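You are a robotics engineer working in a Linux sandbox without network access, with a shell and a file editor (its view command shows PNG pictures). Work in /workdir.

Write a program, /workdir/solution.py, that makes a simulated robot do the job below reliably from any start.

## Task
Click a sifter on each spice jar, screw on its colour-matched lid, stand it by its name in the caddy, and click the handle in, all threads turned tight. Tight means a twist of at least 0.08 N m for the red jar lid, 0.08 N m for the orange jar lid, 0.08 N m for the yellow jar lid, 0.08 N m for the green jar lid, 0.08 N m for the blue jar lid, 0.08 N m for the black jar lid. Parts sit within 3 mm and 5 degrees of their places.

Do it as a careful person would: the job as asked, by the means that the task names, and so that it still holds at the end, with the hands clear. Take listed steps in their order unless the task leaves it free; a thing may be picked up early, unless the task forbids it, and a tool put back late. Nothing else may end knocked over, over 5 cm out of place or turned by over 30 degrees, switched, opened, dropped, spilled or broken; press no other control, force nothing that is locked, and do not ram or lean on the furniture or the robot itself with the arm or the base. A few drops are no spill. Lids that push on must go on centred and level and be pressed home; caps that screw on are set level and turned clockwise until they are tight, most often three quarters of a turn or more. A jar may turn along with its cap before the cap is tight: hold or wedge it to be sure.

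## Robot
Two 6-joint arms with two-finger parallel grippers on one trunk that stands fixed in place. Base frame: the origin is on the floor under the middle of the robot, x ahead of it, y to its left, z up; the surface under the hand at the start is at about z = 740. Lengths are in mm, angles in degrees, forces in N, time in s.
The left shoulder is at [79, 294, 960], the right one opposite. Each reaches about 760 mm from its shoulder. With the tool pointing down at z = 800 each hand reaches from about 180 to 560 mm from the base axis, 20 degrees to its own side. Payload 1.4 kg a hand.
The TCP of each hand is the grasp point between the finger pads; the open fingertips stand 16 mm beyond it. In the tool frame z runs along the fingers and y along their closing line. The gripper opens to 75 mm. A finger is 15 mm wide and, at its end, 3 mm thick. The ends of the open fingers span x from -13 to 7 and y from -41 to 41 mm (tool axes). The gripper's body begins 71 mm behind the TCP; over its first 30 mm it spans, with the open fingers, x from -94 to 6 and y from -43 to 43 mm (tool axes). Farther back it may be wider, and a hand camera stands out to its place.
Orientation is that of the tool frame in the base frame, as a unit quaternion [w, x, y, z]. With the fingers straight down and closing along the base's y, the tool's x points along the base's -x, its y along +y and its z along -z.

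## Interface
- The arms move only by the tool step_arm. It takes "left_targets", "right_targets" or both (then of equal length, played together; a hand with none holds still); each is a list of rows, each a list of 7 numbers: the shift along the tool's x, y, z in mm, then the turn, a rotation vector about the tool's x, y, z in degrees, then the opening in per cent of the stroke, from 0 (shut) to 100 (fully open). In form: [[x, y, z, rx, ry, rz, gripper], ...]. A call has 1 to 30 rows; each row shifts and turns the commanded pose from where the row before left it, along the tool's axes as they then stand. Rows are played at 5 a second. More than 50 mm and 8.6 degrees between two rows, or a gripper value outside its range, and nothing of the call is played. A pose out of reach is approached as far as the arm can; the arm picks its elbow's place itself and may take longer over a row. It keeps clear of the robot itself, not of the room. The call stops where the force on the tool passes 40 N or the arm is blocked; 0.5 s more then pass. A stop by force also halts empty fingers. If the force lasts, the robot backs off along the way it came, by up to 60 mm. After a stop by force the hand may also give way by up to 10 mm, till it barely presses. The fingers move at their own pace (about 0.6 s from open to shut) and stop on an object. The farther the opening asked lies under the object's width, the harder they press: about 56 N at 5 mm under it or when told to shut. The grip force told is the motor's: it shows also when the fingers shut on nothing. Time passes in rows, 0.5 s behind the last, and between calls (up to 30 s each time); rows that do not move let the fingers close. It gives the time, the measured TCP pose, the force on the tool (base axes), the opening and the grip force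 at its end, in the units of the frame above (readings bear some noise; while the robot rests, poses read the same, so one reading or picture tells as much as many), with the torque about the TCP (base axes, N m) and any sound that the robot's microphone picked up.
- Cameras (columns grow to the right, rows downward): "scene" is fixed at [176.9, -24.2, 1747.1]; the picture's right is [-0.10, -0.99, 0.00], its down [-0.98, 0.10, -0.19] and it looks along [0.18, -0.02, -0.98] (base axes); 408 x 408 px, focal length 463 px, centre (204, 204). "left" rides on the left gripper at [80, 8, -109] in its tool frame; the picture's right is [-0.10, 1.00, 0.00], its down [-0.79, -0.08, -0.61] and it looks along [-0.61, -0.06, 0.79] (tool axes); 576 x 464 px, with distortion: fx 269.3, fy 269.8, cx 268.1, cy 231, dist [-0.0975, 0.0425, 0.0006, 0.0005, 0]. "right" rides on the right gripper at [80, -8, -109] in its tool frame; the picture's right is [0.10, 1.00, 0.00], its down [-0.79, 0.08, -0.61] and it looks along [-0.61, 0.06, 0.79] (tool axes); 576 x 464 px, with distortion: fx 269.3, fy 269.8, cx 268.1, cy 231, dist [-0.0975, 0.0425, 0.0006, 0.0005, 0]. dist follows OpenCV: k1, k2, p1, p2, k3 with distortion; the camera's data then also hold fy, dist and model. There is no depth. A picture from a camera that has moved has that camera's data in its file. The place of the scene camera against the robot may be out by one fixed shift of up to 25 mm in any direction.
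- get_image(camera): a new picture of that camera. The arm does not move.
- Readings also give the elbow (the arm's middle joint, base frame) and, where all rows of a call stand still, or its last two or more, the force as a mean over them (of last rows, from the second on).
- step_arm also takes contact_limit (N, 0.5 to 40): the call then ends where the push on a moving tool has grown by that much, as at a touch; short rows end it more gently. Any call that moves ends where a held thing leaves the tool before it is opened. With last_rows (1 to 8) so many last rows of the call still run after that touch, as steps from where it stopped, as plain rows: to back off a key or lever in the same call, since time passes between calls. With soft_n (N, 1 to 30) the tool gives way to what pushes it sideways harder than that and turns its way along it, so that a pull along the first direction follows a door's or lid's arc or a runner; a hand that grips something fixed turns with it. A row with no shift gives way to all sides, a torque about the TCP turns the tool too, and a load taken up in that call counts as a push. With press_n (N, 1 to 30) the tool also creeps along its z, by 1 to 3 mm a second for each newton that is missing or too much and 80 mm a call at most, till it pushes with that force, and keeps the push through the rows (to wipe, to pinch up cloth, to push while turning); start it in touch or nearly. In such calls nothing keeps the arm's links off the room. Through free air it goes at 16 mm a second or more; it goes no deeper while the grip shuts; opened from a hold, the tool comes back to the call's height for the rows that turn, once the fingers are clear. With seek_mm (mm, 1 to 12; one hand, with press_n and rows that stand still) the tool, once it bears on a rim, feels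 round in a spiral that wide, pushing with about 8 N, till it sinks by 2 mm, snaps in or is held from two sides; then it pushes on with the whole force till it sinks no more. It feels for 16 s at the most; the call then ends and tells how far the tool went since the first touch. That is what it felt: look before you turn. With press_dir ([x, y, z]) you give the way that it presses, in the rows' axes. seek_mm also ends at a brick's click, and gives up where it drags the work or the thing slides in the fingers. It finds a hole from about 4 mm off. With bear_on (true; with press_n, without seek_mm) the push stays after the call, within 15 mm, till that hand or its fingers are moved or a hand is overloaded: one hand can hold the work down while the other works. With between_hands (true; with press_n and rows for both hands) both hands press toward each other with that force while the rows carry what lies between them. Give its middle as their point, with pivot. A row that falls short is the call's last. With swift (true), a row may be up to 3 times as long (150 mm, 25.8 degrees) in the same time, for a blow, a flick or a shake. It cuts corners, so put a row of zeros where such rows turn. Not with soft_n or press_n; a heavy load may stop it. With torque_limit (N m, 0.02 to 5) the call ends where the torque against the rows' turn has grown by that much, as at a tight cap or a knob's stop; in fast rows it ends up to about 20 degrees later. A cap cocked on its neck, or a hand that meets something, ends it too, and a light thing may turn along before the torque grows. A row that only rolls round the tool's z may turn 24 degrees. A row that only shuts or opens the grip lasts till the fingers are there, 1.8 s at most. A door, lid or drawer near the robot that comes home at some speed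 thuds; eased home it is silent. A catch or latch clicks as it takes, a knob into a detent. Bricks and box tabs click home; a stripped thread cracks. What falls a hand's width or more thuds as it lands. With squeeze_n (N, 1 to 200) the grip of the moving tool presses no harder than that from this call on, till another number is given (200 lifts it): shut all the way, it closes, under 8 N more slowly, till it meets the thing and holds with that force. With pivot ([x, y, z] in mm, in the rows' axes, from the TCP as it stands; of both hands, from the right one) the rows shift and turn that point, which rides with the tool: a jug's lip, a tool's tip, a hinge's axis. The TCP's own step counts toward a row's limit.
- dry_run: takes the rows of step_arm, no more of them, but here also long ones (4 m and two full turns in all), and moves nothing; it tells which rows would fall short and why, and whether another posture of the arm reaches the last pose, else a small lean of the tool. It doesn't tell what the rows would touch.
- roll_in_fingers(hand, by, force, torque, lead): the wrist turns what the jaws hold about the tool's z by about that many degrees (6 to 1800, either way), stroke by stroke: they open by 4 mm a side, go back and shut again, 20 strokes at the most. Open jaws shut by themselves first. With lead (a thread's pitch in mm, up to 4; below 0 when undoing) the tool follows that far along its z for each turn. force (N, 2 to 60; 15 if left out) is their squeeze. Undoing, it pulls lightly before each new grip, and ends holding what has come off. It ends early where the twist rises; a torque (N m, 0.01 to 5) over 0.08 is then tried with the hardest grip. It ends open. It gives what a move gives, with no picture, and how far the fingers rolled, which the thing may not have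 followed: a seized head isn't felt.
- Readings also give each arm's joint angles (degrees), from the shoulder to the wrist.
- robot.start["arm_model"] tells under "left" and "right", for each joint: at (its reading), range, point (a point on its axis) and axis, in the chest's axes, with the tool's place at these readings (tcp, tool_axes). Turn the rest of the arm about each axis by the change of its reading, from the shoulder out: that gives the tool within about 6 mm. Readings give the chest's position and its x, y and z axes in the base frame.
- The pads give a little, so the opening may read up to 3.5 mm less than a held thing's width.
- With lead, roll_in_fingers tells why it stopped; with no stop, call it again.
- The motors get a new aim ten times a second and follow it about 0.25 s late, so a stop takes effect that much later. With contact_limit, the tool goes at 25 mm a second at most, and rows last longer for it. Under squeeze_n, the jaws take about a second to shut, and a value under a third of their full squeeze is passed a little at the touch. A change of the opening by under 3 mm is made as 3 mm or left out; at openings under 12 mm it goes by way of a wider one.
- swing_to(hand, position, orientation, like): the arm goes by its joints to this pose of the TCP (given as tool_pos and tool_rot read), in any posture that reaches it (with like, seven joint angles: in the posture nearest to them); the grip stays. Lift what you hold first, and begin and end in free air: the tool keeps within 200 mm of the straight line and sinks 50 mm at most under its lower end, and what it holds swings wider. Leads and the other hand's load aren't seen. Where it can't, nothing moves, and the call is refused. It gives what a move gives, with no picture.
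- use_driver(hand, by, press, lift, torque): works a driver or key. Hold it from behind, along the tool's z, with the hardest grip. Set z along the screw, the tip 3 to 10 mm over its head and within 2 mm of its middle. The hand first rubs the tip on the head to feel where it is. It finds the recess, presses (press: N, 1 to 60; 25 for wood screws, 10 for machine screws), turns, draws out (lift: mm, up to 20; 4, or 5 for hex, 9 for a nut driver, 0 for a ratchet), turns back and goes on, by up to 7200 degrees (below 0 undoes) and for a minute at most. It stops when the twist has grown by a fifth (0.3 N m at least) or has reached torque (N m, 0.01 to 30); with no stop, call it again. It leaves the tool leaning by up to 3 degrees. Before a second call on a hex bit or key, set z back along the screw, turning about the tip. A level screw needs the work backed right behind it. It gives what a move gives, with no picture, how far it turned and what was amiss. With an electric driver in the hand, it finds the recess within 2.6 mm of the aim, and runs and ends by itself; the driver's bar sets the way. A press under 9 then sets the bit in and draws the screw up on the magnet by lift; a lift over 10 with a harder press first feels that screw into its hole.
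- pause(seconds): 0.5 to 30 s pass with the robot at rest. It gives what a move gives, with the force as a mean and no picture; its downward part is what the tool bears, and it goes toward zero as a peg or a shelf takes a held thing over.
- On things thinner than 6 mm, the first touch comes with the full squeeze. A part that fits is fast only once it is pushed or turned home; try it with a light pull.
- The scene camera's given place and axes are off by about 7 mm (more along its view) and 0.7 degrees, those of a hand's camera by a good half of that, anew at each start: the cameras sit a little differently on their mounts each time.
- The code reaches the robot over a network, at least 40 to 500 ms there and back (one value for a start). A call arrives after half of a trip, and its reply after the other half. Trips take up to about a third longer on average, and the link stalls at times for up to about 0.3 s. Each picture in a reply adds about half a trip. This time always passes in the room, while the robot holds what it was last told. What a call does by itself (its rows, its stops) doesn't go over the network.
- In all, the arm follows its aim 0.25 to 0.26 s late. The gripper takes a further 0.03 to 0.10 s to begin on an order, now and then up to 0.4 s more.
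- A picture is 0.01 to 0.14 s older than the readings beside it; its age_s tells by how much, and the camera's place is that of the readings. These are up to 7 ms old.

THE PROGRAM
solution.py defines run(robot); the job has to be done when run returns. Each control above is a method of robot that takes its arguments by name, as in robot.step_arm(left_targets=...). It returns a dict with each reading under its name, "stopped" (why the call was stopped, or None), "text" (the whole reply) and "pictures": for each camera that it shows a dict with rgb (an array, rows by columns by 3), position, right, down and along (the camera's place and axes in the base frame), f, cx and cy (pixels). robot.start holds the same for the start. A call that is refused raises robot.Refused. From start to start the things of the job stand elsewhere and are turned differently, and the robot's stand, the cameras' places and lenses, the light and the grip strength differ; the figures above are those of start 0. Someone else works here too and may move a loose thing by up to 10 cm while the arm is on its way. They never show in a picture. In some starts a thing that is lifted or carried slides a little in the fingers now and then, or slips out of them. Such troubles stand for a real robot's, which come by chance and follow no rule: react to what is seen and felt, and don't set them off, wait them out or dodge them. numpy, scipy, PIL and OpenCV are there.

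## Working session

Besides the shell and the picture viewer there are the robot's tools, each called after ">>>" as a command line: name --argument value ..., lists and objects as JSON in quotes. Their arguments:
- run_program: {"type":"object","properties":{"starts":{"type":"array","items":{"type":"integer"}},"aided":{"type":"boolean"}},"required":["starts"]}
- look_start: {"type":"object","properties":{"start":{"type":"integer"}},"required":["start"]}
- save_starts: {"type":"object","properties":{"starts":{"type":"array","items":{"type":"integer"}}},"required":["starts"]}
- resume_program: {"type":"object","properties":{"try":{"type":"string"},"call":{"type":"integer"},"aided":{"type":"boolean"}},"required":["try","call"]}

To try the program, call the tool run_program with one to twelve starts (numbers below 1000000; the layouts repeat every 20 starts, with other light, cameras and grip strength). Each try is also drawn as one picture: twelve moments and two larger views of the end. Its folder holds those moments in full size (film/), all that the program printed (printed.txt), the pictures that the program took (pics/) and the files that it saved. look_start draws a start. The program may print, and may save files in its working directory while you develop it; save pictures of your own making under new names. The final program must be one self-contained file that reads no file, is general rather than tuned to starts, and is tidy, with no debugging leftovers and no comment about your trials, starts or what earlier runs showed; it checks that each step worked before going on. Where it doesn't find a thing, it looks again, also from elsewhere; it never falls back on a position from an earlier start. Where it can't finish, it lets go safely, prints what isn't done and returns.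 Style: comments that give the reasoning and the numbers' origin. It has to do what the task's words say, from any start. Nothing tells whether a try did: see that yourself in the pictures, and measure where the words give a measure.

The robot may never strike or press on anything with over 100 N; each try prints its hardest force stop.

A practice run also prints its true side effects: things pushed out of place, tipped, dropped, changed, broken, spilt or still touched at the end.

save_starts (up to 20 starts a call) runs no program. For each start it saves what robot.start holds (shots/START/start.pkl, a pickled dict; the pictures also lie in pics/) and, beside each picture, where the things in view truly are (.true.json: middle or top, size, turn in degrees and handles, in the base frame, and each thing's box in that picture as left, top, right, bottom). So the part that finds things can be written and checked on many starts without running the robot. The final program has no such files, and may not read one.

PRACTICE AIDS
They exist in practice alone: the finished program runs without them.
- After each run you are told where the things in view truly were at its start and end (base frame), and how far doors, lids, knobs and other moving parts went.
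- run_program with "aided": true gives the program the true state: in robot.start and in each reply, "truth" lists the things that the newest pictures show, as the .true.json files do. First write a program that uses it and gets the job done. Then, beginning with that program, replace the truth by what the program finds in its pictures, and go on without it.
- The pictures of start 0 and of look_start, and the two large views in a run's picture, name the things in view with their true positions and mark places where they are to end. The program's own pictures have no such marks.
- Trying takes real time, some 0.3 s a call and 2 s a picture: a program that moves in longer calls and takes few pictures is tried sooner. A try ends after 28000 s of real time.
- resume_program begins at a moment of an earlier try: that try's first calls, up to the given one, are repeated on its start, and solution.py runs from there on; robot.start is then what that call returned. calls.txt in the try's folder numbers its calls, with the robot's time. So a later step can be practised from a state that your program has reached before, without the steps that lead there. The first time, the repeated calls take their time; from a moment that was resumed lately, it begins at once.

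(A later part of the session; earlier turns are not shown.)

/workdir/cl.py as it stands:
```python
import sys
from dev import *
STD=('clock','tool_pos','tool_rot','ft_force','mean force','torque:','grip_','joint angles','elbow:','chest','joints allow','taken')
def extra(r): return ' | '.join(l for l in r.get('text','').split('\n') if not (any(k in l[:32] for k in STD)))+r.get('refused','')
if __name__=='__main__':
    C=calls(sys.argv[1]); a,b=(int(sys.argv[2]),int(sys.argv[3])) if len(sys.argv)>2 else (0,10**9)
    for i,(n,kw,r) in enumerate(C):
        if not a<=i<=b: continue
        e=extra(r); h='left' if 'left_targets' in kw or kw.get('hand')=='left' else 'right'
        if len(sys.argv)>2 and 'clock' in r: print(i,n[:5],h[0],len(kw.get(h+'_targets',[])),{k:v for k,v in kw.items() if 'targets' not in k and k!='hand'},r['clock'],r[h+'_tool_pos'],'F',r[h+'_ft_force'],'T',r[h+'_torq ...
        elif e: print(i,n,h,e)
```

```bash
cd /workdir && cat src/a_geom.py src/b_belief.py
```

```text
import itertools

import cv2
import numpy as np
from scipy import ndimage

SIDE = {"left": 1, "right": -1}
TABLE = 740.0
UP = np.array([0.0, 0.0, 1.0])
DOWN = np.diag([-1.0, 1.0, -1.0])       # the tool's axes with the fingers straight down


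# --------------------------------------------------------------------------
# Poses: 4 x 4 matrices, mm and degrees
# --------------------------------------------------------------------------

def rot(vector):
    return cv2.Rodrigues(np.radians(np.asarray(vector, float)))[0]


def rotvec(matrix):
    """Rotation vector of a matrix, exact for tiny turns too."""
    skew = np.array([matrix[2, 1] - matrix[1, 2], matrix[0, 2] - matrix[2, 0],
                     matrix[1, 0] - matrix[0, 1]]) / 2
    sine, cosine = np.linalg.norm(skew), (np.trace(matrix) - 1) / 2
    if cosine < -0.9:
        return np.degrees(cv2.Rodrigues(np.ascontiguousarray(matrix))[0].ravel())
    return np.degrees(skew * (np.arctan2(sine, cosine) / sine if sine > 1e-12 else 1))


def frame(position=(0, 0, 0), turn=(0, 0, 0)):
    pose = np.eye(4)
    pose[:3, :3] = turn if np.ndim(turn) == 2 else rot(turn)
    pose[:3, 3] = position
    return pose


def inverse(pose):
    return frame(-pose[:3, :3].T @ pose[:3, 3], pose[:3, :3].T)


def carry(pose, points):
    return np.asarray(points, float) @ pose[:3, :3].T + pose[:3, 3]


def shifted(pose, shift):
    return frame(shift) @ pose


def raised(pose, height):
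    return shifted(pose, UP * height)


def twist(start, end):
    """Shift and turn from one pose to another, in base axes."""
    return np.r_[end[:3, 3] - start[:3, 3], rotvec(end[:3, :3] @ start[:3, :3].T)]


def nudged(pose, step):
    return frame(pose[:3, 3] + step[:3], rot(step[3:]) @ pose[:3, :3])


def line(start, end, mm=25.0, degrees=7.0):
    """Evenly spaced poses after start, up to and including end."""
    step = twist(start, end)
    count = int(max(1, np.ceil(np.linalg.norm(step[:3]) / mm),
                    np.ceil(np.linalg.norm(step[3:]) / degrees)))
    return [nudged(start, step * (i + 1) / count) for i in range(count)]


def pointing(position, heading=0.0, pitch=0.0, lean=0.0):
    """Tool pose: fingers down, leaned to the left, pitched forward, turned to heading."""
    return frame(position, rot([0, 0, heading]) @ rot([0, -pitch, 0]) @ rot([lean, 0, 0]) @ DOWN)


def attitude(pose):
    """Heading, pitch and lean of a tool pose."""
    turn = pose[:3, :3] @ DOWN
    return np.degrees([np.arctan2(turn[1, 0], turn[0, 0]), np.arcsin(np.clip(turn[2, 0], -1, 1)),
                       np.arctan2(turn[2, 1], turn[2, 2])])


def level(heading, length=1.0):
    return length * np.array([np.cos(np.radians(heading)), np.sin(np.radians(heading)), 0])


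def bearing(vector):
    return np.degrees(np.arctan2(vector[1], vector[0]))


def wrapped(angle, period=360.0):
    return (angle + period / 2) % period - period / 2


def lean_of(pose):
    return np.degrees(np.arccos(np.clip(pose[2, 2], -1, 1)))


def apart(a, b):
    """Distance in the table's plane between two poses or points."""
    a, b = (np.asarray(v)[:2, 3] if np.ndim(v) == 2 else np.asarray(v)[:2] for v in (a, b))
    return float(np.linalg.norm(a - b))


# --------------------------------------------------------------------------
# The arm's nominal geometry: robot.start["arm_model"] turned to zero angles
# --------------------------------------------------------------------------

JOINT_RANGE = np.array([[-148, 173], [-88, 118], [2, 175], [-88, 88], [2, 178], [-118, 118]], float)
UPPER_ARM, FOREARM, WRIST = 264.0, np.hypot(60, 245), 74.0
ELBOW_BEND = np.arctan2(60, 245)            # the forearm is cranked by 60 mm
TCP_FROM_WRIST = np.array([44.0, 0.0, 166.3])
# Link, centre of mass (x, inward, z at zero angles) and kg: rough figures, which only
# shape how the sag varies with posture; its size is estimated from the pictures.
MASSES = ((1, (80, 0, 1092), 1.47), (2, (40, 0, 1370), 0.98), (3, (20, 0, 1520), 0.47),
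          (4, (20, 0, 1543), 0.4), (5, (20, 70, 1543), 0.7))


class Chain:
    def __init__(self, hand):
        side = self.side = SIDE[hand]
        self.foot = np.array([60.0, 300.0 * side, 960.0])
        self.points = np.array([[x, 300 * side, z] for x, z in (
            (60, 919), (80, 960), (80, 1224), (20, 1469), (20, 1543), (20, 1543))], float)
        self.axes = np.array([[0, 0, -side], [0, 1, 0], [0, 1, 0], [0, 1, 0],
                              [-side, 0, 0], [0, 1, 0]], float)
        self.home = frame([64, 133.7 * side, 1543],
                          np.array([[1, 0, 0], [0, 0, -side], [0, side, 0]], float))

    def links(self, q):
        pose, poses = np.eye(4), []
        for point, axis, angle in zip(self.points, self.axes, q):
            turn = rot(axis * angle)
            pose = pose @ frame(point - turn @ point, turn)
            poses.append(pose)
        return poses

    def tool(self, q):
        return self.links(q)[-1] @ self.home

    def joint_lines(self, q):
        """A point on each joint's axis and its direction, and the links' poses."""
        links = self.links(q)
        points = np.array([carry(pose, p) for pose, p in zip(links, self.points)])
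        axes = np.array([pose[:3, :3] @ a for pose, a in zip(links, self.axes)])
        return points, axes, links

    def torques(self, q, force, point):
        """Joint torques (N m) that a force at a point gives."""
        points, axes, _ = self.joint_lines(q)
        return (axes * np.cross((point - points) / 1000, force)).sum(1)

    def gravity(self, q):
        points, axes, links = self.joint_lines(q)
        total = np.zeros(6)
        for link, (x, inward, z), mass in MASSES:
            arm = (carry(links[link], [x, (300 - inward) * self.side, z]) - points) / 1000
            total[:link + 1] += (9.81 * mass * (axes[:, 1] * arm[:, 0] - axes[:, 0] * arm[:, 1]))[:link + 1]
        return total

    def polar(self, pose):
        """Distance and bearing from the arm's foot, height, heading against that bearing, pitch
        and lean. Blending these moves the hand as the arm likes it and keeps a load upright."""
        swing = bearing(pose[:3, 3] - self.foot)
        heading, pitch, lean = attitude(pose)
        return np.array([apart(pose, self.foot), swing, pose[2, 3], wrapped(heading - swing), pitch, lean])

    def unpolar(self, values):
        out, swing, height, heading, pitch, lean = values
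        return pointing([*(self.foot + level(swing, out))[:2], height], swing + heading, pitch, lean)

    def solve(self, pose):
        """Joint angles (elbow up) for a tool pose, or None where it is too far."""
        turn = pose[:3, :3]
        wrist = pose[:3, 3] - turn @ TCP_FROM_WRIST - self.foot
        swing = np.arctan2(wrist[1], wrist[0])
        ahead = np.array([np.cos(swing), np.sin(swing), 0])
        aside = np.array([-ahead[1], ahead[0], 0])
        fingers = turn[:, 2]
        pitch = np.arctan2(fingers @ ahead, fingers[2]) % (2 * np.pi)
        out = wrist @ ahead - 20 - WRIST * np.sin(pitch)
        high = wrist[2] - WRIST * np.cos(pitch)
        cosine = (out ** 2 + high ** 2 - UPPER_ARM ** 2 - FOREARM ** 2) / (2 * UPPER_ARM * FOREARM)
        if abs(cosine) > 1:
            return None
        bend = np.arccos(cosine)
        shoulder = np.arctan2(out, high) - np.arctan2(FOREARM * np.sin(bend), UPPER_ARM + FOREARM * cosine)
        elbow = bend + ELBOW_BEND
        pitch_axis = np.cos(pitch) * ahead - np.sin(pitch) * UP
        roll = np.arctan2(pitch_axis @ turn[:, 1], pitch_axis @ turn[:, 0])
        return np.degrees([-self.side * swing, shoulder, elbow, pitch - shoulder - elbow,
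                           np.pi / 2 + self.side * np.arcsin(np.clip(fingers @ aside, -1, 1)),
                           self.side * roll])


def slack(q):
    """Degrees to the nearest joint limit. A straight elbow counts as one, at half weight,
    since the last degrees before it gain no reach and make the arm hard to steer."""
    if q is None:
        return -90.0
    return min((q - JOINT_RANGE[:, 0]).min(), (JOINT_RANGE[:, 1] - q).min(),
               (q[2] - np.degrees(ELBOW_BEND)) / 2)


# --------------------------------------------------------------------------
# Belief: one Kalman filter over the arms' errors, the cameras' and all places
# --------------------------------------------------------------------------

class Belief:
    def __init__(self):
        self.mean = np.zeros(0)
        self.cov = np.zeros((0, 0))

    def add(self, spread, mean=0.0):
        spread = np.asarray(spread, float)
        index = np.arange(len(self.mean), len(self.mean) + len(spread))
        self.mean = np.r_[self.mean, np.zeros(len(spread))]
        self.cov = np.pad(self.cov, (0, len(spread)))
        self.reset(index, spread, mean)
        return index

    def reset(self, index, spread, mean=0.0):
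        self.mean[index] = mean
        self.cov[index] = 0
        self.cov[:, index] = 0
        self.cov[index, index] = np.square(spread)

    def loosen(self, index, spread):
        self.cov[index, index] += np.square(spread)

    def fade(self, index, keep, spread):
        """Let values that wander about zero lose all but the share keep of what was known."""
        self.mean[index] *= keep
        self.cov[index] *= keep[:, None]
        self.cov[:, index] *= keep
        self.loosen(index, np.sqrt(1 - keep ** 2) * spread)

    def slopes(self, pose_of, index):
        """How a pose (a function of the values) shifts and turns with each value."""
        pose, result = pose_of(self.mean), np.zeros((6, len(self.mean)))
        for i in index:
            values = self.mean.copy()
            values[i] += 1e-3
            result[:, i] = twist(pose, pose_of(values)) / 1e-3
        return result


class Thing:
    """A rigid thing: a rough pose, in the base frame or in a hand, and a correction to it.
    Its origin is the middle of its underside."""

    ON_TABLE = np.array([1, 1, 0.01, 0.01, 0.01, 1])

    def __init__(self, belief, kind, colour=None):
        self.belief, self.kind, self.colour = belief, kind, colour
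        self.index = belief.add(np.zeros(6))
        self.rough = None       # None while its place is unknown
        self.holder = None
        self.top = None         # of a jar: None, "sifter" or "lid"

    def __str__(self):
        return " ".join(filter(None, (self.colour, self.kind)))

    def stand(self, x, y, yaw=0.0, spread=2.0, z=TABLE):
        self.put(frame([x, y, z], [0, 0, yaw]), self.ON_TABLE * spread)

    def put(self, pose, spread, holder=None):
        self.rough, self.holder = pose, holder
        self.belief.reset(self.index, spread)

    def local(self, values=None):
        values = self.belief.mean if values is None else values
        return nudged(self.rough, values[self.index])

    def pose(self, values=None):
        local = self.local(values)
        return local if self.holder is None else self.holder.pose(values) @ local

    @property
    def at(self):
        return self.pose()[:3, 3]

    @property
    def depends_on(self):
        return self.index if self.holder is None else np.r_[self.index, self.holder.index]


# --------------------------------------------------------------------------
# Cameras
# --------------------------------------------------------------------------

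def given_pose(picture):
    u, _, v = np.linalg.svd(np.array([picture["right"], picture["down"], picture["along"]], float).T)
    return frame(picture["position"], u @ v)


class View:
    """A picture with its lens and the best known pose of its camera."""

    def __init__(self, picture, pose):
        self.rgb = np.ascontiguousarray(picture["rgb"])
        self.smooth = cv2.GaussianBlur(self.rgb.astype(np.float32), (0, 0), 0.6)
        self.focal = np.array([picture["f"], picture.get("fy", picture["f"])], float)
        self.centre = np.array([picture["cx"], picture["cy"]], float)
        self.dist = np.array(picture.get("dist", np.zeros(5)), float)
        self.pose = pose
        self.hidden = np.zeros(self.rgb.shape[:2], np.uint8)

    @property
    def eye(self):
        return self.pose[:3, 3]

    def project(self, points):
        local = (np.asarray(points, float) - self.eye) @ self.pose[:3, :3]
        depth = np.maximum(local[..., 2], 1.0)
        x, y = np.clip(local[..., 0] / depth, -3, 3), np.clip(local[..., 1] / depth, -3, 3)
        k1, k2, p1, p2, k3 = self.dist
        r = x * x + y * y
        gain = 1 + r * (k1 + r * (k2 + r * k3))
        return np.stack([x * gain + 2 * p1 * x * y + p2 * (r + 2 * x * x),
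                         y * gain + p1 * (r + 2 * y * y) + 2 * p2 * x * y], -1) * self.focal + self.centre

    def sample(self, pixels, image=None):
        image = self.smooth if image is None else image
        pixels = np.asarray(pixels, np.float32)
        grid = pixels.reshape(-1, pixels.shape[-2], 2)
        values = cv2.remap(image, grid[..., 0], grid[..., 1], cv2.INTER_LINEAR,
                           borderMode=cv2.BORDER_REPLICATE)
        return values.reshape(pixels.shape[:-1] + image.shape[2:])

    def shows(self, pixels, border=3):
        height, width = self.hidden.shape
        inside = ((pixels > border) & (pixels < [width - 1 - border, height - 1 - border])).all(-1)
        return inside & (self.sample(pixels, self.hidden) == 0)

    def hide(self, corners, grow):
        """Mask the convex body with these corners."""
        mix = np.linspace(0, 1, 5)[:, None, None, None]
        points = (mix * corners[:, None] + (1 - mix) * corners[None]).reshape(-1, 3)
        points = points[(points - self.eye) @ self.pose[:3, 2] > 10]
        if len(points):
            hull = cv2.convexHull(np.clip(self.project(points), -3000, 3000).astype(np.int32))
            cv2.fillConvexPoly(self.hidden, hull, 255)
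            cv2.polylines(self.hidden, [hull], True, 255, 2 * grow + 1)
```

```bash
cd /workdir && cat src/c_arm.py src/d_measure.py
```

```text
# --------------------------------------------------------------------------
# An arm: where its hand truly is, and how to get it somewhere
# --------------------------------------------------------------------------

class Setback(Exception):
    """A step did not work; the caller looks again and tries anew."""


STROKE = 75.0
PLAY = np.array([0.07, 0.04, 0.04, 0.06, 0.08, 0.08])       # degrees left unexplained, per joint
# The joints give like springs (degrees per N m): 80 N m/rad in the arm, 10 in the wrist.
GIVE = np.degrees(1 / np.array([80.0, 80.0, 80.0, 10.0, 10.0, 10.0]))
FRICTION = np.array([0.22, 0.60, 0.48, 0.33, 0.36, 0.40])   # degrees a joint rests short of its aim
STICKING = np.array([0.08, 0.1, 0.08, 0.12, 0.2, 0.2])      # and how much that scatters


def eased(rows):
    """Shares of a way for each row, slow at both ends."""
    count = int(np.ceil(1.3 * rows)) + 1
    return (1 - np.cos(np.pi * np.arange(1, count + 1) / count)) / 2


class Arm:
    """The readings come from the motors. The true pose follows from them through a shifted,
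    tilted foot, a zero error in each joint, sag under gravity and the gears' backlash."""

    def __init__(self, robot, hand, belief):
        self.robot, self.hand, self.belief = robot, hand, belief
        self.chain = Chain(hand)
        self.foot = belief.add([8, 6, 4, 0.6, 0.8, 0.01], [0, 0, 0, 0, -0.8, 0])
        self.zero = belief.add([0.5, 0.5, 0.5, 2.2, 2.2, 2.2])
        self.sag = belief.add([0, 0.02, 0.02, 0.08, 0.15, 0.15], [0, 0.04, 0.025, 0.26, 0.2, 0.2])
        self.backlash = belief.add([0.06] * 6, 0.13)
        self.play = belief.add(PLAY)
        self.index = np.r_[self.foot, self.zero, self.sag, self.backlash, self.play]
        self.mount = belief.add([3.5] * 3 + [0.25] * 3)
        side = SIDE[hand]
        right, along = np.array([-0.0975 * side, 0.9952, 0]), np.array([-0.609, -0.0597 * side, 0.7909])
        self.camera_mount = given_pose({"position": [80, 8 * side, -109.4], "right": right,
                                        "down": np.cross(along, right), "along": along})
        self.reading_bias = np.zeros(3)
        self.push = np.zeros(6)         # joint torques with which the hand bears on something
        self.trailing = np.zeros(6)     # -1 to 1: where each link lies in its backlash
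        self.q = self.chain.solve(self.read_pose(robot.start))
        self.note(robot.start)
        self.note_picture(robot.start["pictures"][hand])
        self.aim = self.chain.tool(self.q)
        self.friction, self.droop = FRICTION, np.zeros(6)
        self.opening = 100.0
        self.held = None
        self.heard = ""
        self.fingers = Thing(belief, "fingers")
        self.fingers.put(np.eye(4), np.zeros(6), self)

    # ---- where it is

    def read_pose(self, reply):
        w, x, y, z = reply[self.hand + "_tool_rot"]
        sine = np.linalg.norm([x, y, z])
        turn = np.degrees(2 * np.arctan2(sine, w)) * np.array([x, y, z]) / max(sine, 1e-9)
        return frame(np.array(reply[self.hand + "_tool_pos"]) - self.reading_bias, turn)

    def set_angles(self, q):
        if q is not None:
            moved = np.abs(q - self.q)
            self.trailing = np.clip(self.trailing - (q - self.q) * (moved > 0.1) / 0.15, -1, 1)
            self.belief.fade(self.play, np.exp(-moved / 2 - moved.max() / 40), PLAY)
            self.q = q
        self.load = self.chain.gravity(self.q) - self.push

    def note(self, reply):
        self.reply = reply
        self.width = reply[self.hand + "_grip_width"]
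        self.force = np.array(reply.get(self.hand + "_mean force", reply[self.hand + "_ft_force"]))
        self.set_angles(self.chain.solve(self.read_pose(reply)))

    def note_picture(self, picture):
        """A picture's camera data give the read pose with more digits than the readings do."""
        pose = given_pose(picture) @ inverse(self.camera_mount)
        error = np.clip(self.read_pose(self.reply)[:3, 3] - pose[:3, 3], -1, 1)
        self.reading_bias = self.reading_bias + error * (0.3 if self.reading_bias.any() else 1)
        self.set_angles(self.chain.solve(pose))

    def joint_error(self, values, load, trailing):
        weighed = np.tanh(load / 0.1)       # 0.1 N m of weight takes up the backlash
        side = weighed + (1 - np.abs(weighed)) * trailing
        return values[self.zero] + values[self.sag] * load + values[self.backlash] * side + values[self.play]

    def footing(self, values):
        step = values[self.foot]
        return frame(self.chain.foot + step[:3], step[3:]) @ frame(-self.chain.foot)

    def pose(self, values=None):
        values = self.belief.mean if values is None else values
        q = self.q + self.joint_error(values, self.load, self.trailing)
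        return self.footing(values) @ self.chain.tool(q)

    def camera_in_hand(self, values=None):
        values = self.belief.mean if values is None else values
        return nudged(self.camera_mount, values[self.mount])

    def camera(self, values=None):
        return self.pose(values) @ self.camera_in_hand(values)

    def angles_for(self, pose, trailing=0.0):
        """The readings at which the hand truly has this pose, or None."""
        values = self.belief.mean
        q = self.chain.solve(inverse(self.footing(values)) @ pose)
        if q is None:
            return None
        return q - self.joint_error(values, self.chain.gravity(q), trailing)

    # ---- moving

    def send(self, aims, rest=0, **options):
        """Play aims (joint readings) as rows. Rows are steps, so the aim is kept track of here."""
        rows, pose = [], self.aim
        for aim in aims:
            for point in line(pose, self.chain.tool(aim), 49, 8.5):
                step = inverse(pose) @ point
                rows.append([*step[:3, 3].tolist(), *rotvec(step[:3, :3]).tolist(), self.opening])
                pose = point
        rows += [[0.0] * 6 + [self.opening]] * rest
        self.heard = ""
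        for first in range(0, len(rows), 30):
            reply = self.robot.step_arm(**{self.hand + "_targets": rows[first:first + 30]}, **options)
            self.note(reply)
            self.heard += str(reply.get("heard", ""))
            if reply["stopped"] or f"{self.hand} hand out of reach" in reply["text"]:
                self.push = np.zeros(6)
                self.aim = self.chain.tool(self.q)      # a stop leaves the aim about where the hand is
                raise Setback(f"the {self.hand} arm stopped short: {reply['stopped'] or 'out of reach'}")
        self.aim = pose

    def angles_along(self, poses):
        path, last, trailing = [], self.q, self.trailing
        for pose in poses:
            q = self.angles_for(pose, trailing)
            if slack(q) < 0.5:
                raise Setback(f"out of the {self.hand} arm's reach")
            trailing = np.clip(trailing - (q - last) / 0.3, -1, 1)
            last = self.angles_for(pose, trailing)
            path.append(last)
        return path

    def follow(self, path, rest=0):
        """Run through joint angles, aiming ahead of each moving joint by its friction."""
        start, anchor, way, aims = self.q, self.q, np.zeros(6), []
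        for q in path:
            moving = np.abs(q - anchor) > 0.08
            way = np.where(moving, np.sign(q - anchor), way)
            anchor = np.where(moving, q, anchor)
            aims.append(anchor + way * self.friction + self.droop + GIVE * self.push)
        self.send(aims, rest)
        return way * (np.abs(self.q - start) > 0.5), self.q - anchor

    def glide(self, poses, rest=0):
        """Follow poses in free air, and learn a little from where the joints come to rest."""
        way, past = self.follow(self.angles_along(poses), rest)
        past = np.clip(past, -0.5, 0.5) * (way != 0)
        self.friction = self.friction - 0.06 * way * past
        self.droop = self.droop - 0.06 * past

    def slide(self, goal, mm=20.0):
        """A straight move that starts and ends gently, at about mm a row."""
        start = self.pose()
        step = twist(start, goal)
        rows = max(np.linalg.norm(step[:3]) / mm, np.linalg.norm(step[3:]) / 5)
        self.glide([nudged(start, step * share) for share in eased(rows)])

    def steer(self, goal, point, mm=2.0, rest=0):
        """A short, exact move of a point of the hand. A joint that moves at all sticks and slips
        by a tenth of a degree or two, so only those move that gain more than this puts at risk."""
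        wanted = self.angles_along([goal])[0] - self.q
        points, axes, _ = self.chain.joint_lines(self.q)
        lever = np.radians(np.cross(axes, carry(self.chain.tool(self.q), point) - points))
        effect = np.hstack([lever * [1, 1, 0.5], axes * 0.7]).T     # a degree weighs 0.7 mm
        risk = (effect ** 2).sum(0) * STICKING ** 2
        options = []
        for moving in itertools.product((0, 1), repeat=6):
            step = np.linalg.lstsq(effect * moving, effect @ wanted, rcond=None)[0]
            options.append((np.sum((effect @ (wanted - step)) ** 2) + risk @ moving, step))
        step = min(options, key=lambda option: option[0])[1]
        count = int(np.linalg.norm(step @ lever) / mm) + 2
        self.follow([self.q + step * (i + 1) / count for i in range(count)], rest)

    def miss(self, goal, point):
        return carry(self.pose(), point) - carry(goal, point)

    def settle(self, goal, point, within, tries=5):
        """Correct the hand until this point of it is sideways within so many mm of its goal."""
        for _ in range(tries):
            miss = self.miss(goal, point)
            if np.hypot(*miss[:2]) < within and abs(miss[2]) < 2 * within:
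                return
            self.steer(goal, point, rest=1)

    def bear(self, poses, forces, point, rest=0):
        """Hold these poses while pushing down with these forces at a point of the hand.
        The aims lie beyond the poses by what each joint gives under its share of the force."""
        aims, last = [], self.q
        for pose, force in zip(poses, forces):
            q = self.angles_for(pose)
            if slack(q) < 0.5:
                raise Setback(f"out of the {self.hand} arm's reach")
            self.push = self.chain.torques(q, -force * UP, carry(self.chain.tool(q), point))
            q = q + self.belief.mean[self.sag] * self.push
            aims.append(q + GIVE * self.push + self.droop + self.friction * np.clip((q - last) / 0.5, -1, 1))
            last = q
        self.send(aims, rest)

    def open_to(self, width):
        """Takes effect with the next rows."""
        self.opening = float(np.clip(100 * width / STROKE, 0, 100))

    def grip(self, width, **options):
        self.open_to(width)
        self.send([], rest=1, **options)


# --------------------------------------------------------------------------
# The things' shapes, as measured in close pictures (mm, from the underside)
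# --------------------------------------------------------------------------

SIFTER_R, SIFTER_H = 19.0, 9.0
LID_R, LID_H = 23.0, 22.0
JAR_R, JAR_H = 22.5, 80.0
CADDY_SIZE = np.array([204.0, 160.0, 30.0])
WELL_R = 23.3
WELLS = {"green": (-66, 36), "blue": (0, 36), "black": (66, 36),
         "red": (-66, -36), "orange": (0, -36), "yellow": (66, -36)}
LABEL_Y, LABEL_SIZE = 69.0, np.array([52.0, 15.0])
LEG_X = 33.0
STAND_SIZE = np.array([96.0, 50.0, 20.0])

# A finger's two edges as its hand's camera sees them: tool x, y beyond the pad, z.
FINGER_SLANT = np.array([[5.4, 0, 16.1], [-5.3, 0, 15.4], [-17.5, 0.3, 3.7], [-30.5, 1.0, -11.4],
                         [-46.5, 2.4, -27.0]])
FINGER_BACK = np.array([[5.2, 3.3, 14.1], [5.3, 5.3, 2.8], [5.1, 7.8, -10.8], [4.9, 17.1, -32.5],
                        [5.9, 24.3, -52.5]])

DARKER, EITHER, BRIGHTER = -1, 0, 1     # the inside of an outline against its outside


def arc(radius, z, count, middle=0.0, half=np.pi, centre=(0, 0), inside=EITHER):
    """Part of a level circle: points, the way out of the outline, and its contrast."""
    angles = middle + half * ((np.arange(count) + 0.5) * 2 / count - 1)
    out = np.c_[np.cos(angles), np.sin(angles), np.zeros(count)]
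    return out * radius + [*centre, z], out, np.cross(UP, out), inside


def segment(start, end, out, count, inside=EITHER):
    start, end = np.asarray(start, float), np.asarray(end, float)
    share = (np.arange(count)[:, None] + 0.5) / count
    way = (end - start) / np.linalg.norm(end - start)
    return start + share * (end - start), np.tile(out, (count, 1)), np.tile(way, (count, 1)), inside


def flanks(eye, start, end, radius, count):
    """The two sides of a rod, as seen from eye."""
    start, end = np.asarray(start, float), np.asarray(end, float)
    axis = (end - start) / np.linalg.norm(end - start)
    sight = eye - start - axis * ((eye - start) @ axis)
    distance = np.linalg.norm(sight)
    if distance < 1.5 * radius:
        return []
    sight, near = sight / distance, radius / distance
    outs = [near * sight + side * np.sqrt(1 - near ** 2) * np.cross(axis, sight) for side in (-1, 1)]
    sides = [segment(start + radius * out, end + radius * out, out, count) for out in outs]
    return [(*(np.vstack([a, b]) for a, b in zip(sides[0][:3], sides[1][:3])), EITHER)]


def rectangle(size, z, centre=(0, 0), count=5):
    corners = np.array([[1, 1], [-1, 1], [-1, -1], [1, -1], [1, 1]]) * size[:2] / 2 + centre
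    sides = [segment([*(0.9 * a + 0.1 * b), z], [*(0.1 * a + 0.9 * b), z], out, count)
             for a, b, out in zip(corners, corners[1:], ([0, 1, 0], [-1, 0, 0], [0, -1, 0], [1, 0, 0]))]
    return (*(np.vstack([side[i] for side in sides]) for i in range(3)), EITHER)


def outlines(thing, eye):
    """The edges that a thing shows toward eye (given in its own frame)."""
    toward, distance = np.arctan2(eye[1], eye[0]), np.hypot(eye[0], eye[1])
    near = np.arccos(min(1.0, LID_R / max(distance, 1.0)))      # half the side that faces the eye

    def sifter(z):
        return [arc(18.8, z, 32), arc(1.7, z, 8)]

    def lid(z):
        found = [arc(22.6, z - 0.2, 28, toward + np.pi, np.pi - near)]
        if near > 0.6:
            found += [arc(22.6, z - LID_H, 14, toward, 0.8 * near)]
        return found + flanks(eye, [0, 0, z - LID_H + 2], [0, 0, z - 2], 22.8, 4)

    if thing.kind == "fingers":
        found = []
        for side, (edge, out) in itertools.product((-1, 1), ((FINGER_SLANT, -1), (FINGER_BACK, 1))):
            edge = (edge + [0, thing.holder.width / 2, 0]) * [1, side, 1]
            pieces = [segment(a, b, [0, side * out, 0], 5) for a, b in zip(edge, edge[1:])]
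            found.append((*(np.vstack([piece[i] for piece in pieces]) for i in range(3)), DARKER))
        return found
    if thing.kind == "sifter":
        return sifter(SIFTER_H)
    if thing.kind == "lid":
        return lid(LID_H)
    if thing.kind == "jar":
        found = flanks(eye, [0, 0, 8], [0, 0, 54], 22.4, 8)
        if near > 1.0:
            # The spice ends sharply against the glass, but garlic is too pale: its label serves.
            for z in (28.5, 52.5) if thing.colour == "blue" else (5.2, 56.0):
                found += [arc(22.4, z, 14, toward, 0.7 * near)]
        if thing.top == "lid":
            return found + lid(CAPPED_H)
        if thing.top == "sifter":
            return found + sifter(SIFTED_H)
        return found + [arc(14.35, JAR_H, 28, inside=DARKER),
                        arc(16.25, JAR_H, 16, toward + np.pi, np.pi - near)]
    if thing.kind == "caddy":
        z = CADDY_SIZE[2]
        found = [rectangle(CADDY_SIZE, z, count=10)]
        for x, y in WELLS.values():
            found += [arc(WELL_R, z, 20, centre=(x, y), inside=DARKER),
                      rectangle(LABEL_SIZE, z, (x, np.sign(y) * LABEL_Y), 3)]
        return found + [arc(4.5, z, 8, centre=(x, 0), inside=DARKER) for x in (-LEG_X, LEG_X)]
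    if thing.kind == "stand":
        return [rectangle(STAND_SIZE, STAND_SIZE[2], count=8)]
    found = flanks(eye, [-19, 0, GRIP_Z], [19, 0, GRIP_Z], GRIP_R, 8)
    for x in (-LEG_X, LEG_X):
        found += flanks(eye, [x, 0, 4], [x, 0, GRIP_Z - 14], LEG_R, 20)
    return found


SIFTED_H, CAPPED_H = 81.3, 84.0
GRIP_Z, GRIP_R, LEG_R = 133.0, 7.5, 3.8


def height_of(thing):
    if thing.kind == "jar":
        return {None: JAR_H, "sifter": SIFTED_H, "lid": CAPPED_H}[thing.top]
    return {"sifter": SIFTER_H, "lid": LID_H, "caddy": CADDY_SIZE[2], "stand": STAND_SIZE[2],
            "handle": GRIP_Z + GRIP_R}[thing.kind]


def behind_drum(eye, points, radius, height):
    """Which points an upright cylinder on the origin hides from eye."""
    sight = eye - points
    a = (sight[:, :2] ** 2).sum(1) + 1e-9
    b = (sight[:, :2] * points[:, :2]).sum(1)
    root = b * b - a * ((points[:, :2] ** 2).sum(1) - radius ** 2)
    span = np.sqrt(np.maximum(root, 0))
    enter, leave = np.maximum((-b - span) / a, 0), (-b + span) / a
    return (root > 0) & (leave > enter) & (enter < 1) & (points[:, 2] + enter * sight[:, 2] < height)


def behind_box(eye, points, size):
    with np.errstate(divide="ignore", invalid="ignore"):
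        low = (size * [-0.5, -0.5, 0] - points) / (eye - points)
        high = (size * [0.5, 0.5, 1] - points) / (eye - points)
    return np.maximum(np.minimum(low, high).max(1), 0) < np.minimum(np.maximum(low, high).min(1), 1)


def hides(thing, eye, points):
    back = inverse(thing.pose())
    eye, points = carry(back, eye), carry(back, points)
    if thing.kind in ("caddy", "stand"):
        return behind_box(eye, points, CADDY_SIZE if thing.kind == "caddy" else STAND_SIZE)
    if thing.kind == "handle":
        return np.zeros(len(points), bool)
    return behind_drum(eye, points, SIFTER_R + 1 if thing.kind == "sifter" else LID_R + 1, height_of(thing))


def hide_hand(view, arm):
    pose = arm.pose()
    tip = np.vstack([FINGER_SLANT[:4], FINGER_BACK[:3], [[5.4, 3, 16.1]]])
    root = np.vstack([FINGER_SLANT[3:], FINGER_BACK[2:], [[-75, 6, -50], [6, 6, -62], [6, 28, -62]]])
    for side, part in itertools.product((-1, 1), (tip, root)):
        view.hide(carry(pose, (part + [0, arm.width / 2, 0]) * [1, side, 1]), 3)
    view.hide(carry(pose, list(itertools.product((-94, 8), (-66, 66), (-60, -130)))), 3)


# --------------------------------------------------------------------------
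# Measuring: fit the outlines to a picture's edges and update the belief
# --------------------------------------------------------------------------

class Trace:
    """The visible outline points of one thing in one view."""

    def __init__(self, view, thing, others):
        self.thing = thing
        pose = thing.pose()
        parts = outlines(thing, carry(inverse(pose), view.eye))
        local, out, way = (np.vstack([part[i] for part in parts]) for i in range(3))
        part = np.concatenate([np.full(len(p[0]), i) for i, p in enumerate(parts)])
        inside = np.concatenate([np.full(len(p[0]), p[3]) for p in parts])
        points = carry(pose, local)
        pixels = view.project(points)
        tangent = view.project(carry(pose, local + 0.1 * way)) - pixels
        normal = tangent[:, ::-1] * [1, -1] / (np.linalg.norm(tangent, axis=1, keepdims=True) + 1e-9)
        normal *= np.sign(((view.project(carry(pose, local + 0.1 * out)) - pixels) * normal).sum(1))[:, None]
        keep = view.shows(pixels) & ((points - view.eye) @ view.pose[:3, 2] > 30)
        for other in others:
            if other is not thing and keep.any():
                keep &= ~hides(other, view.eye, points)
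        self.share = keep.mean()
        self.local, self.normal, self.part, self.inside = local[keep], normal[keep], part[keep], inside[keep]

    def __len__(self):
        return len(self.local)

    def points(self):
        return carry(self.thing.pose(), self.local)

    def contrast(self, view, pixels, step, image=None):
        """Colour step across the outline, were it at these pixels (any leading axes)."""
        change = view.sample(pixels - step * self.normal, image) - view.sample(pixels + step * self.normal, image)
        return np.linalg.norm(change, axis=-1) * (change.sum(-1) * self.inside >= 0)

    def edges(self, view, reach):
        """Offsets along the normals to the best edge within reach pixels, and which are sound."""
        pixels = view.project(self.points())
        offsets = np.arange(-reach - 0.5, reach + 0.6, 0.5)
        profile = self.contrast(view, pixels + offsets[:, None, None] * self.normal, 0.5)
        peaks = (profile[1:-1] >= profile[2:]) & (profile[1:-1] > profile[:-2])
        merit = peaks * profile[1:-1] * np.exp(-0.5 * (offsets[1:-1, None] / reach) ** 2)
        best, each = merit.argmax(0) + 1, np.arange(len(self))
        low, top, high = (profile[best + i, each] for i in (-1, 0, 1))
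        offset = offsets[best] + 0.25 * (low - high) / np.minimum(low - 2 * top + high, -1e-6)
        # Grain and wood figure stay under some 8 grey levels a pixel.
        return offset, (merit.max(0) > 0) & (top > 9)


class Survey:
    """Fits things to one view. camera_of gives the camera's pose from the belief's values."""

    def __init__(self, belief, view, camera_of, camera_index, things):
        self.belief, self.view, self.things = belief, view, things
        self.camera_of, self.camera_index = camera_of, camera_index
        self.support = {}       # thing: share of its visible outline that lies on an edge
        self.visible = {}       # thing: share of its outline that is in sight

    def traces(self, things):
        self.view.pose = self.camera_of(self.belief.mean)
        traces = [Trace(self.view, thing, self.things) for thing in things]
        return [trace for trace in traces if len(trace) >= 12]

    def pixel_slopes(self, trace, camera_slopes):
        """How the trace's pixels move with each of the belief's values: points x 2 x values."""
        points, thing = trace.points(), trace.thing
        pixels = self.view.project(points)
        push = np.stack([self.view.project(points + 0.01 * axis) - pixels for axis in np.eye(3)], -1) / 0.01

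        def by_twist(centre):
            return np.concatenate([push, np.radians(np.cross((points - centre)[:, None], push))], -1)

        return (by_twist(thing.at) @ self.belief.slopes(thing.pose, thing.depends_on)
                - by_twist(self.view.eye) @ camera_slopes)

    def search(self, traces, together):
        """Try the three ways in which the belief leaves these outlines most freedom, on a grid
        over three deviations, and return the change of the values that fits the picture best."""
        camera_slopes = self.belief.slopes(self.camera_of, self.camera_index)
        slopes = [self.pixel_slopes(trace, camera_slopes)[::together] for trace in traces]
        flat = np.vstack([s.reshape(-1, s.shape[-1]) for s in slopes])
        gain = self.belief.cov @ flat.T
        power, ways = np.linalg.eigh(flat @ gain)
        power, ways = np.maximum(power[::-1][:3], 1e-9), ways[:, ::-1][:, :3]
        spread = np.sqrt(2 * power / len(flat))         # pixels, root mean square
        if spread[0] < 0.6:
            return np.zeros(len(self.belief.mean))
        pitch = max(1.0, (spread.prod() / 25) ** (1 / 3), spread[0] / 10)
        axes = [np.arange(-np.ceil(3 * s / pitch), np.ceil(3 * s / pitch) + 1) * pitch / s
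                if s > 0.4 * pitch else [0.0] for s in spread]
        grid = np.array([g for g in itertools.product(*axes) if np.linalg.norm(g) < 3.6])
        changes = gain @ ways / np.sqrt(power)
        image = cv2.GaussianBlur(self.view.smooth, (0, 0), 0.5 * pitch)
        merit = np.zeros(len(grid))
        for trace, slope in zip(traces, slopes):
            trace.local, trace.normal, trace.inside = (
                a[::together] for a in (trace.local, trace.normal, trace.inside))
            pixels = self.view.project(trace.points()) + np.einsum("pav,gv->gpa", slope @ changes, grid)
            contrast = trace.contrast(self.view, pixels, 0.7 * pitch, image) * self.view.shows(pixels)
            merit += np.sqrt(np.minimum(contrast, 70)).sum(1)
        return changes @ grid[np.argmax(merit * (1 - 0.005 * (grid ** 2).sum(1)))]

    def refine(self, things, prior, reach):
        """One Gauss-Newton step; returns the information that the edges give."""
        count = len(prior)
        information, pull = np.zeros((count, count)), np.zeros(count)
        traces = self.traces(things)
        camera_slopes = self.belief.slopes(self.camera_of, self.camera_index)
        for trace in traces:
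            offset, sound = trace.edges(self.view, reach)
            self.support[trace.thing] = np.mean(sound & (np.abs(offset) < 0.9))
            self.visible[trace.thing] = trace.share
            if sound.mean() < 0.4 or (reach <= 2 and self.support[trace.thing] < 0.4):
                continue
            slopes = np.einsum("pav,pa->pv", self.pixel_slopes(trace, camera_slopes), trace.normal)
            # Edges are good to 0.3 px each; glare swells or shrinks a whole outline by
            # about as much, and shading shifts it by half of that.
            noise = np.diag(0.3 ** 2 * (1 + (offset / (0.3 * reach)) ** 2) ** 2 + 1e6 * ~sound)
            noise += (trace.part[:, None] == trace.part) * (0.3 ** 2 + 0.15 ** 2 * trace.normal @ trace.normal.T)
            weighted = np.linalg.solve(noise, slopes).T
            information += weighted @ slopes
            pull += weighted @ (offset * sound + slopes @ (self.belief.mean - prior))
        cov = self.belief.cov
        self.belief.mean = prior + np.linalg.solve(np.eye(count) + cov @ information, cov @ pull)
        return information

    def run(self):
        belief = self.belief
        prior, prior_cov = belief.mean.copy(), belief.cov
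        things = [trace.thing for trace in self.traces(self.things)]
        standing = self.traces([thing for thing in things if thing.holder is None or thing.kind == "fingers"])
        if standing:
            belief.mean = prior + self.search(standing, 3)
            # With the camera now about right, each thing may still be off by itself.
            own = np.zeros(len(prior), bool)
            for thing in things:
                own[thing.index] = True
            belief.cov = prior_cov * np.outer(own, own)
        for thing in things:
            for trace in self.traces([thing]):
                belief.mean[thing.index] += self.search([trace], 1)[thing.index]
        belief.cov = prior_cov
        for reach in (4, 3, 2, 2):
            information = self.refine(things, prior, reach)
        cov = np.linalg.solve(np.eye(len(prior)) + prior_cov @ information, prior_cov)
        belief.cov = (cov + cov.T) / 2
        self.view.pose = self.camera_of(belief.mean)
        return self

    def sees(self, thing):
        return self.support.get(thing, 0) >= 0.5

    def misses(self, thing):
        return self.visible.get(thing, 0) > 0.5 and self.support[thing] < 0.4
```

```bash
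cd /workdir && cat dev.py e5.py solution.py exp.py
```

```text
"""development helpers: build, record, replay, draw"""
import glob, pickle, json, os, sys, time, types
import numpy as np, cv2
np.set_printoptions(precision=2,suppress=True,linewidth=200)
def source(): return ''.join(open(f).read() for f in sorted(glob.glob('/workdir/src/*.py')))
def load():
    m=types.ModuleType('sol'); src=source(); fn='/tmp/sol_%d.py'%os.getpid(); open(fn,'w').write(src); exec(compile(src,fn,'exec'),m.__dict__); return m
def strip(r):
    r=dict(r); r['pictures']={c:{k:v for k,v in p.items() if k!='rgb'} for c,p in r.get('pictures',{}).items()}; return r
class Recorder:
    def __init__(s,robot):
        s._r=robot; s.Refused=robot.Refused; s.start=robot.start; s.n=0; s.f=open('calls.pkl','wb'); pickle.dump(('start',{},strip(robot.start)),s.f); s.truth=robot.start.get('truth')
    def __getattr__(s,name):
        def call(**kw):
            s.n+=1
            try: r=getattr(s._r,name)(**kw)
            except s.Refused as e:
                pickle.dump((name,kw,{'refused':str(e)}),s.f); s.f.flush(); raise
            pickle.dump((name,kw,strip(r)),s.f); s.f.flush(); s.truth=r.get('truth') or s.truth; return r
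        return call
def calls(run):
    out=[]; f=open(f'/workdir/runs/{run}/calls.pkl','rb')
    while True:
        try: out.append(pickle.load(f))
        except EOFError: return out
def pic_files(run):
    fs=sorted(glob.glob(f'/workdir/runs/{run}/pics/*.png'),key=lambda f:int(os.path.basename(f).split('_')[0])); return [f for f in fs if not os.path.basename(f).startswith('000_')]
def with_rgb(run,k,r):
    r=dict(r); r['pictures']={c:dict(p,rgb=cv2.imread(f'/workdir/runs/{run}/pics/000_{c}.png' if k<0 else pic_files(run)[k])[:,:,::-1].copy()) for c,p in r['pictures'].items()}; return r
class End(BaseException): pass
class Replay:
    class Refused(Exception): pass
    def __init__(s,run,stop=10**9):
        s.run=run; s.c=calls(run); s.n=0; s.stop=stop; s.k=-1; s.start=with_rgb(run,-1,s.c[0][2]); s.truth=s.start.get('truth')
    def __getattr__(s,name):
        def call(**kw):
            s.n+=1
            if s.n>=min(len(s.c),s.stop) or s.c[s.n][0]!=name: raise End(s.n)
            r=s.c[s.n][2]
            if 'refused' in r: raise s.Refused(r['refused'])
            s.truth=r.get('truth') or s.truth
            s.k+=name=='get_image'
            return with_rgb(s.run,s.k,r)
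        return call
def draw(S,survey,k=2):
    v=survey.view; im=v.rgb[:,:,::-1].copy(); cs,_=cv2.findContours(v.hidden,cv2.RETR_LIST,cv2.CHAIN_APPROX_SIMPLE); cv2.drawContours(im,cs,-1,(255,0,255),1)
    im=cv2.resize(im,None,fx=k,fy=k,interpolation=cv2.INTER_CUBIC)
    for t in [S.Trace(v,th,survey.things) for th in survey.things if th.rough is not None]:
        if len(t)<12: continue
        o,ok=t.edges(v,2); px=v.project(t.points())
        for p,g in zip(px,ok&(abs(o)<.9)): cv2.circle(im,tuple(int(x) for x in ((p+.5)*k-.5)*16),16,(0,255,0) if g else (0,0,255),-1,cv2.LINE_AA,4)
        cv2.putText(im,'%.2f'%survey.support.get(t.thing,0),tuple(int(x) for x in px.mean(0)*k),0,.2*k,(255,0,0),1,cv2.LINE_AA)
    return im
def sheet(ims,cols,path='/workdir/v/a.png'):
    h=max(i.shape[0] for i in ims); w=max(i.shape[1] for i in ims)
    ims=[np.pad(i,((0,h-i.shape[0]),(0,w-i.shape[1]),(0,0))) for i in ims]
    while len(ims)%cols: ims.append(np.zeros_like(ims[0]))
    cv2.imwrite(path,np.vstack([np.hstack(ims[i:i+cols]) for i in range(0,len(ims),cols)]))
from dev import *
S=load(); globals().update({k:v for k,v in S.__dict__.items() if not k.startswith('__')})
POSES={'right':[((310,-100,960),5,0,0),((430,-110,960),-10,22,10),((330,-290,945),-25,10,-10),((320,-20,940),70,8,15),((400,-130,940),-50,15,-15)],
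       'left':[((310,100,960),-15,0,0),((430,130,960),5,22,-10),((300,60,940),55,0,10),((330,170,940),-80,8,15),((420,60,945),-35,25,-15)]}
def main(robot):
    b=Belief(); A={h:Arm(robot,h,b) for h in SIDE}
    def go(a,g):
        c0,c1=a.chain.polar(a.pose()),a.chain.polar(g); t=twist(a.pose(),g)
        a.glide([a.chain.unpolar(c0+(c1-c0)*u) for u in eased(max(np.linalg.norm(t[:3])/38,np.linalg.norm(t[3:])/6.8))])
    park=lambda a: go(a,pointing([200,480*SIDE[a.hand],1000],50*SIDE[a.hand]))
    park(A['left']); park(A['right']); robot.get_image(camera='scene')
    for h in ('right','left'):
        for p in POSES[h]: go(A[h],pointing(*p)); robot.get_image(camera=h)
        park(A[h])
import sys; sys.path.insert(0,'/workdir')
import e5 as e, dev
def run(robot): e.main(dev.Recorder(robot))
"""aided scaffold for mechanical experiments"""
from dev import *
import cl
S=load(); globals().update({k:v for k,v in S.__dict__.items() if not k.startswith('__')})
COL=dict(paprika='red',cayenne='orange',curry='yellow',thyme='green',garlic='blue',pepper='black')
class X:
    def __init__(s,robot):
        s.robot=robot; s.b=Belief(); s.arms={h:Arm(robot,h,s.b) for h in SIDE}; s.things=[]; s.tr={}; s.f=open('log.txt','w') if isinstance(robot,Recorder) else sys.stdout; s.surveys=[]
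        s.ims=None if isinstance(robot,Recorder) else []
        for i,t in enumerate(robot.start['truth']):
            n=t['name'].split(); k=n[-1]; th=Thing(s.b,k,COL.get(n[0]) if k=='jar' else n[0] if k=='lid' else None)
            th.stand(*t['centre'][:2],t['yaw'] if k=='caddy' else 0,0.4); s.things.append(th); s.tr[th]=i
        s.L,s.R=s.arms['left'],s.arms['right']
        for a in (s.L,s.R):
            v=View(robot.start['pictures'][a.hand],a.camera()); sv=Survey(s.b,v,a.camera,np.r_[a.index,a.mount],[a.fingers]).run(); s.log('mount',s.b.mean[a.mount],np.sqrt(np.diag(s.b.cov))[a.mount],sv.support.values())
    def log(s,*a): print(f'[{s.robot.n}]',*a,file=s.f,flush=True)
    def get(s,kind,colour=None): return [t for t in s.things if t.kind==kind and t.colour==colour]
    def near(s,kind,p): return min((t for t in s.things if t.kind==kind),key=lambda t:apart(t.at,p))
    def truth(s,th):
        t=s.robot.truth[s.tr[th]]; return t['name'],t['centre'],t['yaw'],t['tilt'],t['foot_top_z']
    def look(s,a):
        p=s.robot.get_image(camera=a.hand)['pictures'][a.hand]; a.note_picture(p); v=View(p,a.camera()); hide_hand(v,a)
        before=a.camera(); t=time.time(); sv=Survey(s.b,v,a.camera,np.r_[a.index,a.mount],[t for t in s.things if t.rough is not None]).run(); s.surveys.append((s.robot.n,sv))
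        s.log('look',a.hand,'jump',twist(before,a.camera()),'sup',np.array(list(sv.support.values())).round(1))
        if s.ims is not None: s.ims.append(draw(S,sv))
        return sv
    def swing(s,a,goal):
        q=a.angles_for(goal); n=int(max(3,np.ceil(abs(q-a.q).max()/5))); u=(1-np.cos(np.pi*np.arange(1,n+1)/n))/2
        r=a.follow_angles([a.q+(q-a.q)*k for k in u])
        if r['stopped'] or a.fell_short: s.log('STOP',cl.extra(r))
    def err(s,a,goal): return twist(goal,a.pose())
    def calibrate(s,a):
        sd=SIDE[a.hand]
        for p,pit,roll,lean in (((380,60,960),0,0,0),((330,0,930),15,50,10),((430,90,930),25,-45,-10),((300,120,920),-5,-20,15)):
            p=np.array(p,float)*[1,sd,1]; g=pointing(p,bearing(p-a.chain.foot),pit)@frame(turn=[lean,0,0])@frame(turn=[0,0,roll*sd])
            s.swing(a,g); s.look(a)
    def park(s,a): s.swing(a,pointing([200,480*SIDE[a.hand],1000],50*SIDE[a.hand]))
    def say(s,a,what,*ths):
        r=a.reply; s.log(what,'tcp',a.pose()[:3,3],'F',a.force,'T',r[a.hand+'_torque'],'w',a.width,r[a.hand+'_grip_force'],cl.extra(r),*[s.truth(t)[1:] for t in ths])
    def pick(s,a,th,h,heading,pitch=0,width=60,roll=0,up=110,**kw):
        """h: TCP height above thing's origin"""
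        G=lambda: pointing(th.at+UP*h,heading,pitch,roll)
        a.opening=100*width/75; s.swing(a,raised(G(),up)); a.slide(raised(G(),35)); s.look(a)
        a.slide(raised(G(),3),mm=8); s.look(a); a.slide(G(),mm=2); s.log('grasp err',s.err(a,G()))
        loc=inverse(a.pose())@th.pose(); a.grip(0,**kw); s.say(a,'gripped',th)
        loc=inverse(a.pose())@th.pose(); loc[1,3]=0
        th.put(loc,[.7,.3,.5,1,1,.01],a); a.held=th
        a.slide(raised(a.pose(),up)); s.say(a,'lifted',th)
    def goal(s,a,th,place):
        """tool pose, keeping the tool's yaw, that puts the held thing at place (a point), upright"""
        cur=th.pose(); z=cur[:3,2]; fix=rot(np.degrees(np.cross(z,UP)))
        return frame(place,fix@cur[:3,:3])@inverse(th.local())
    def drop(s,a,th,width=60):
        p=th.pose(); a.grip(width); th.put(p,[1,1,1,.01,.01,.01]); a.held=None
```

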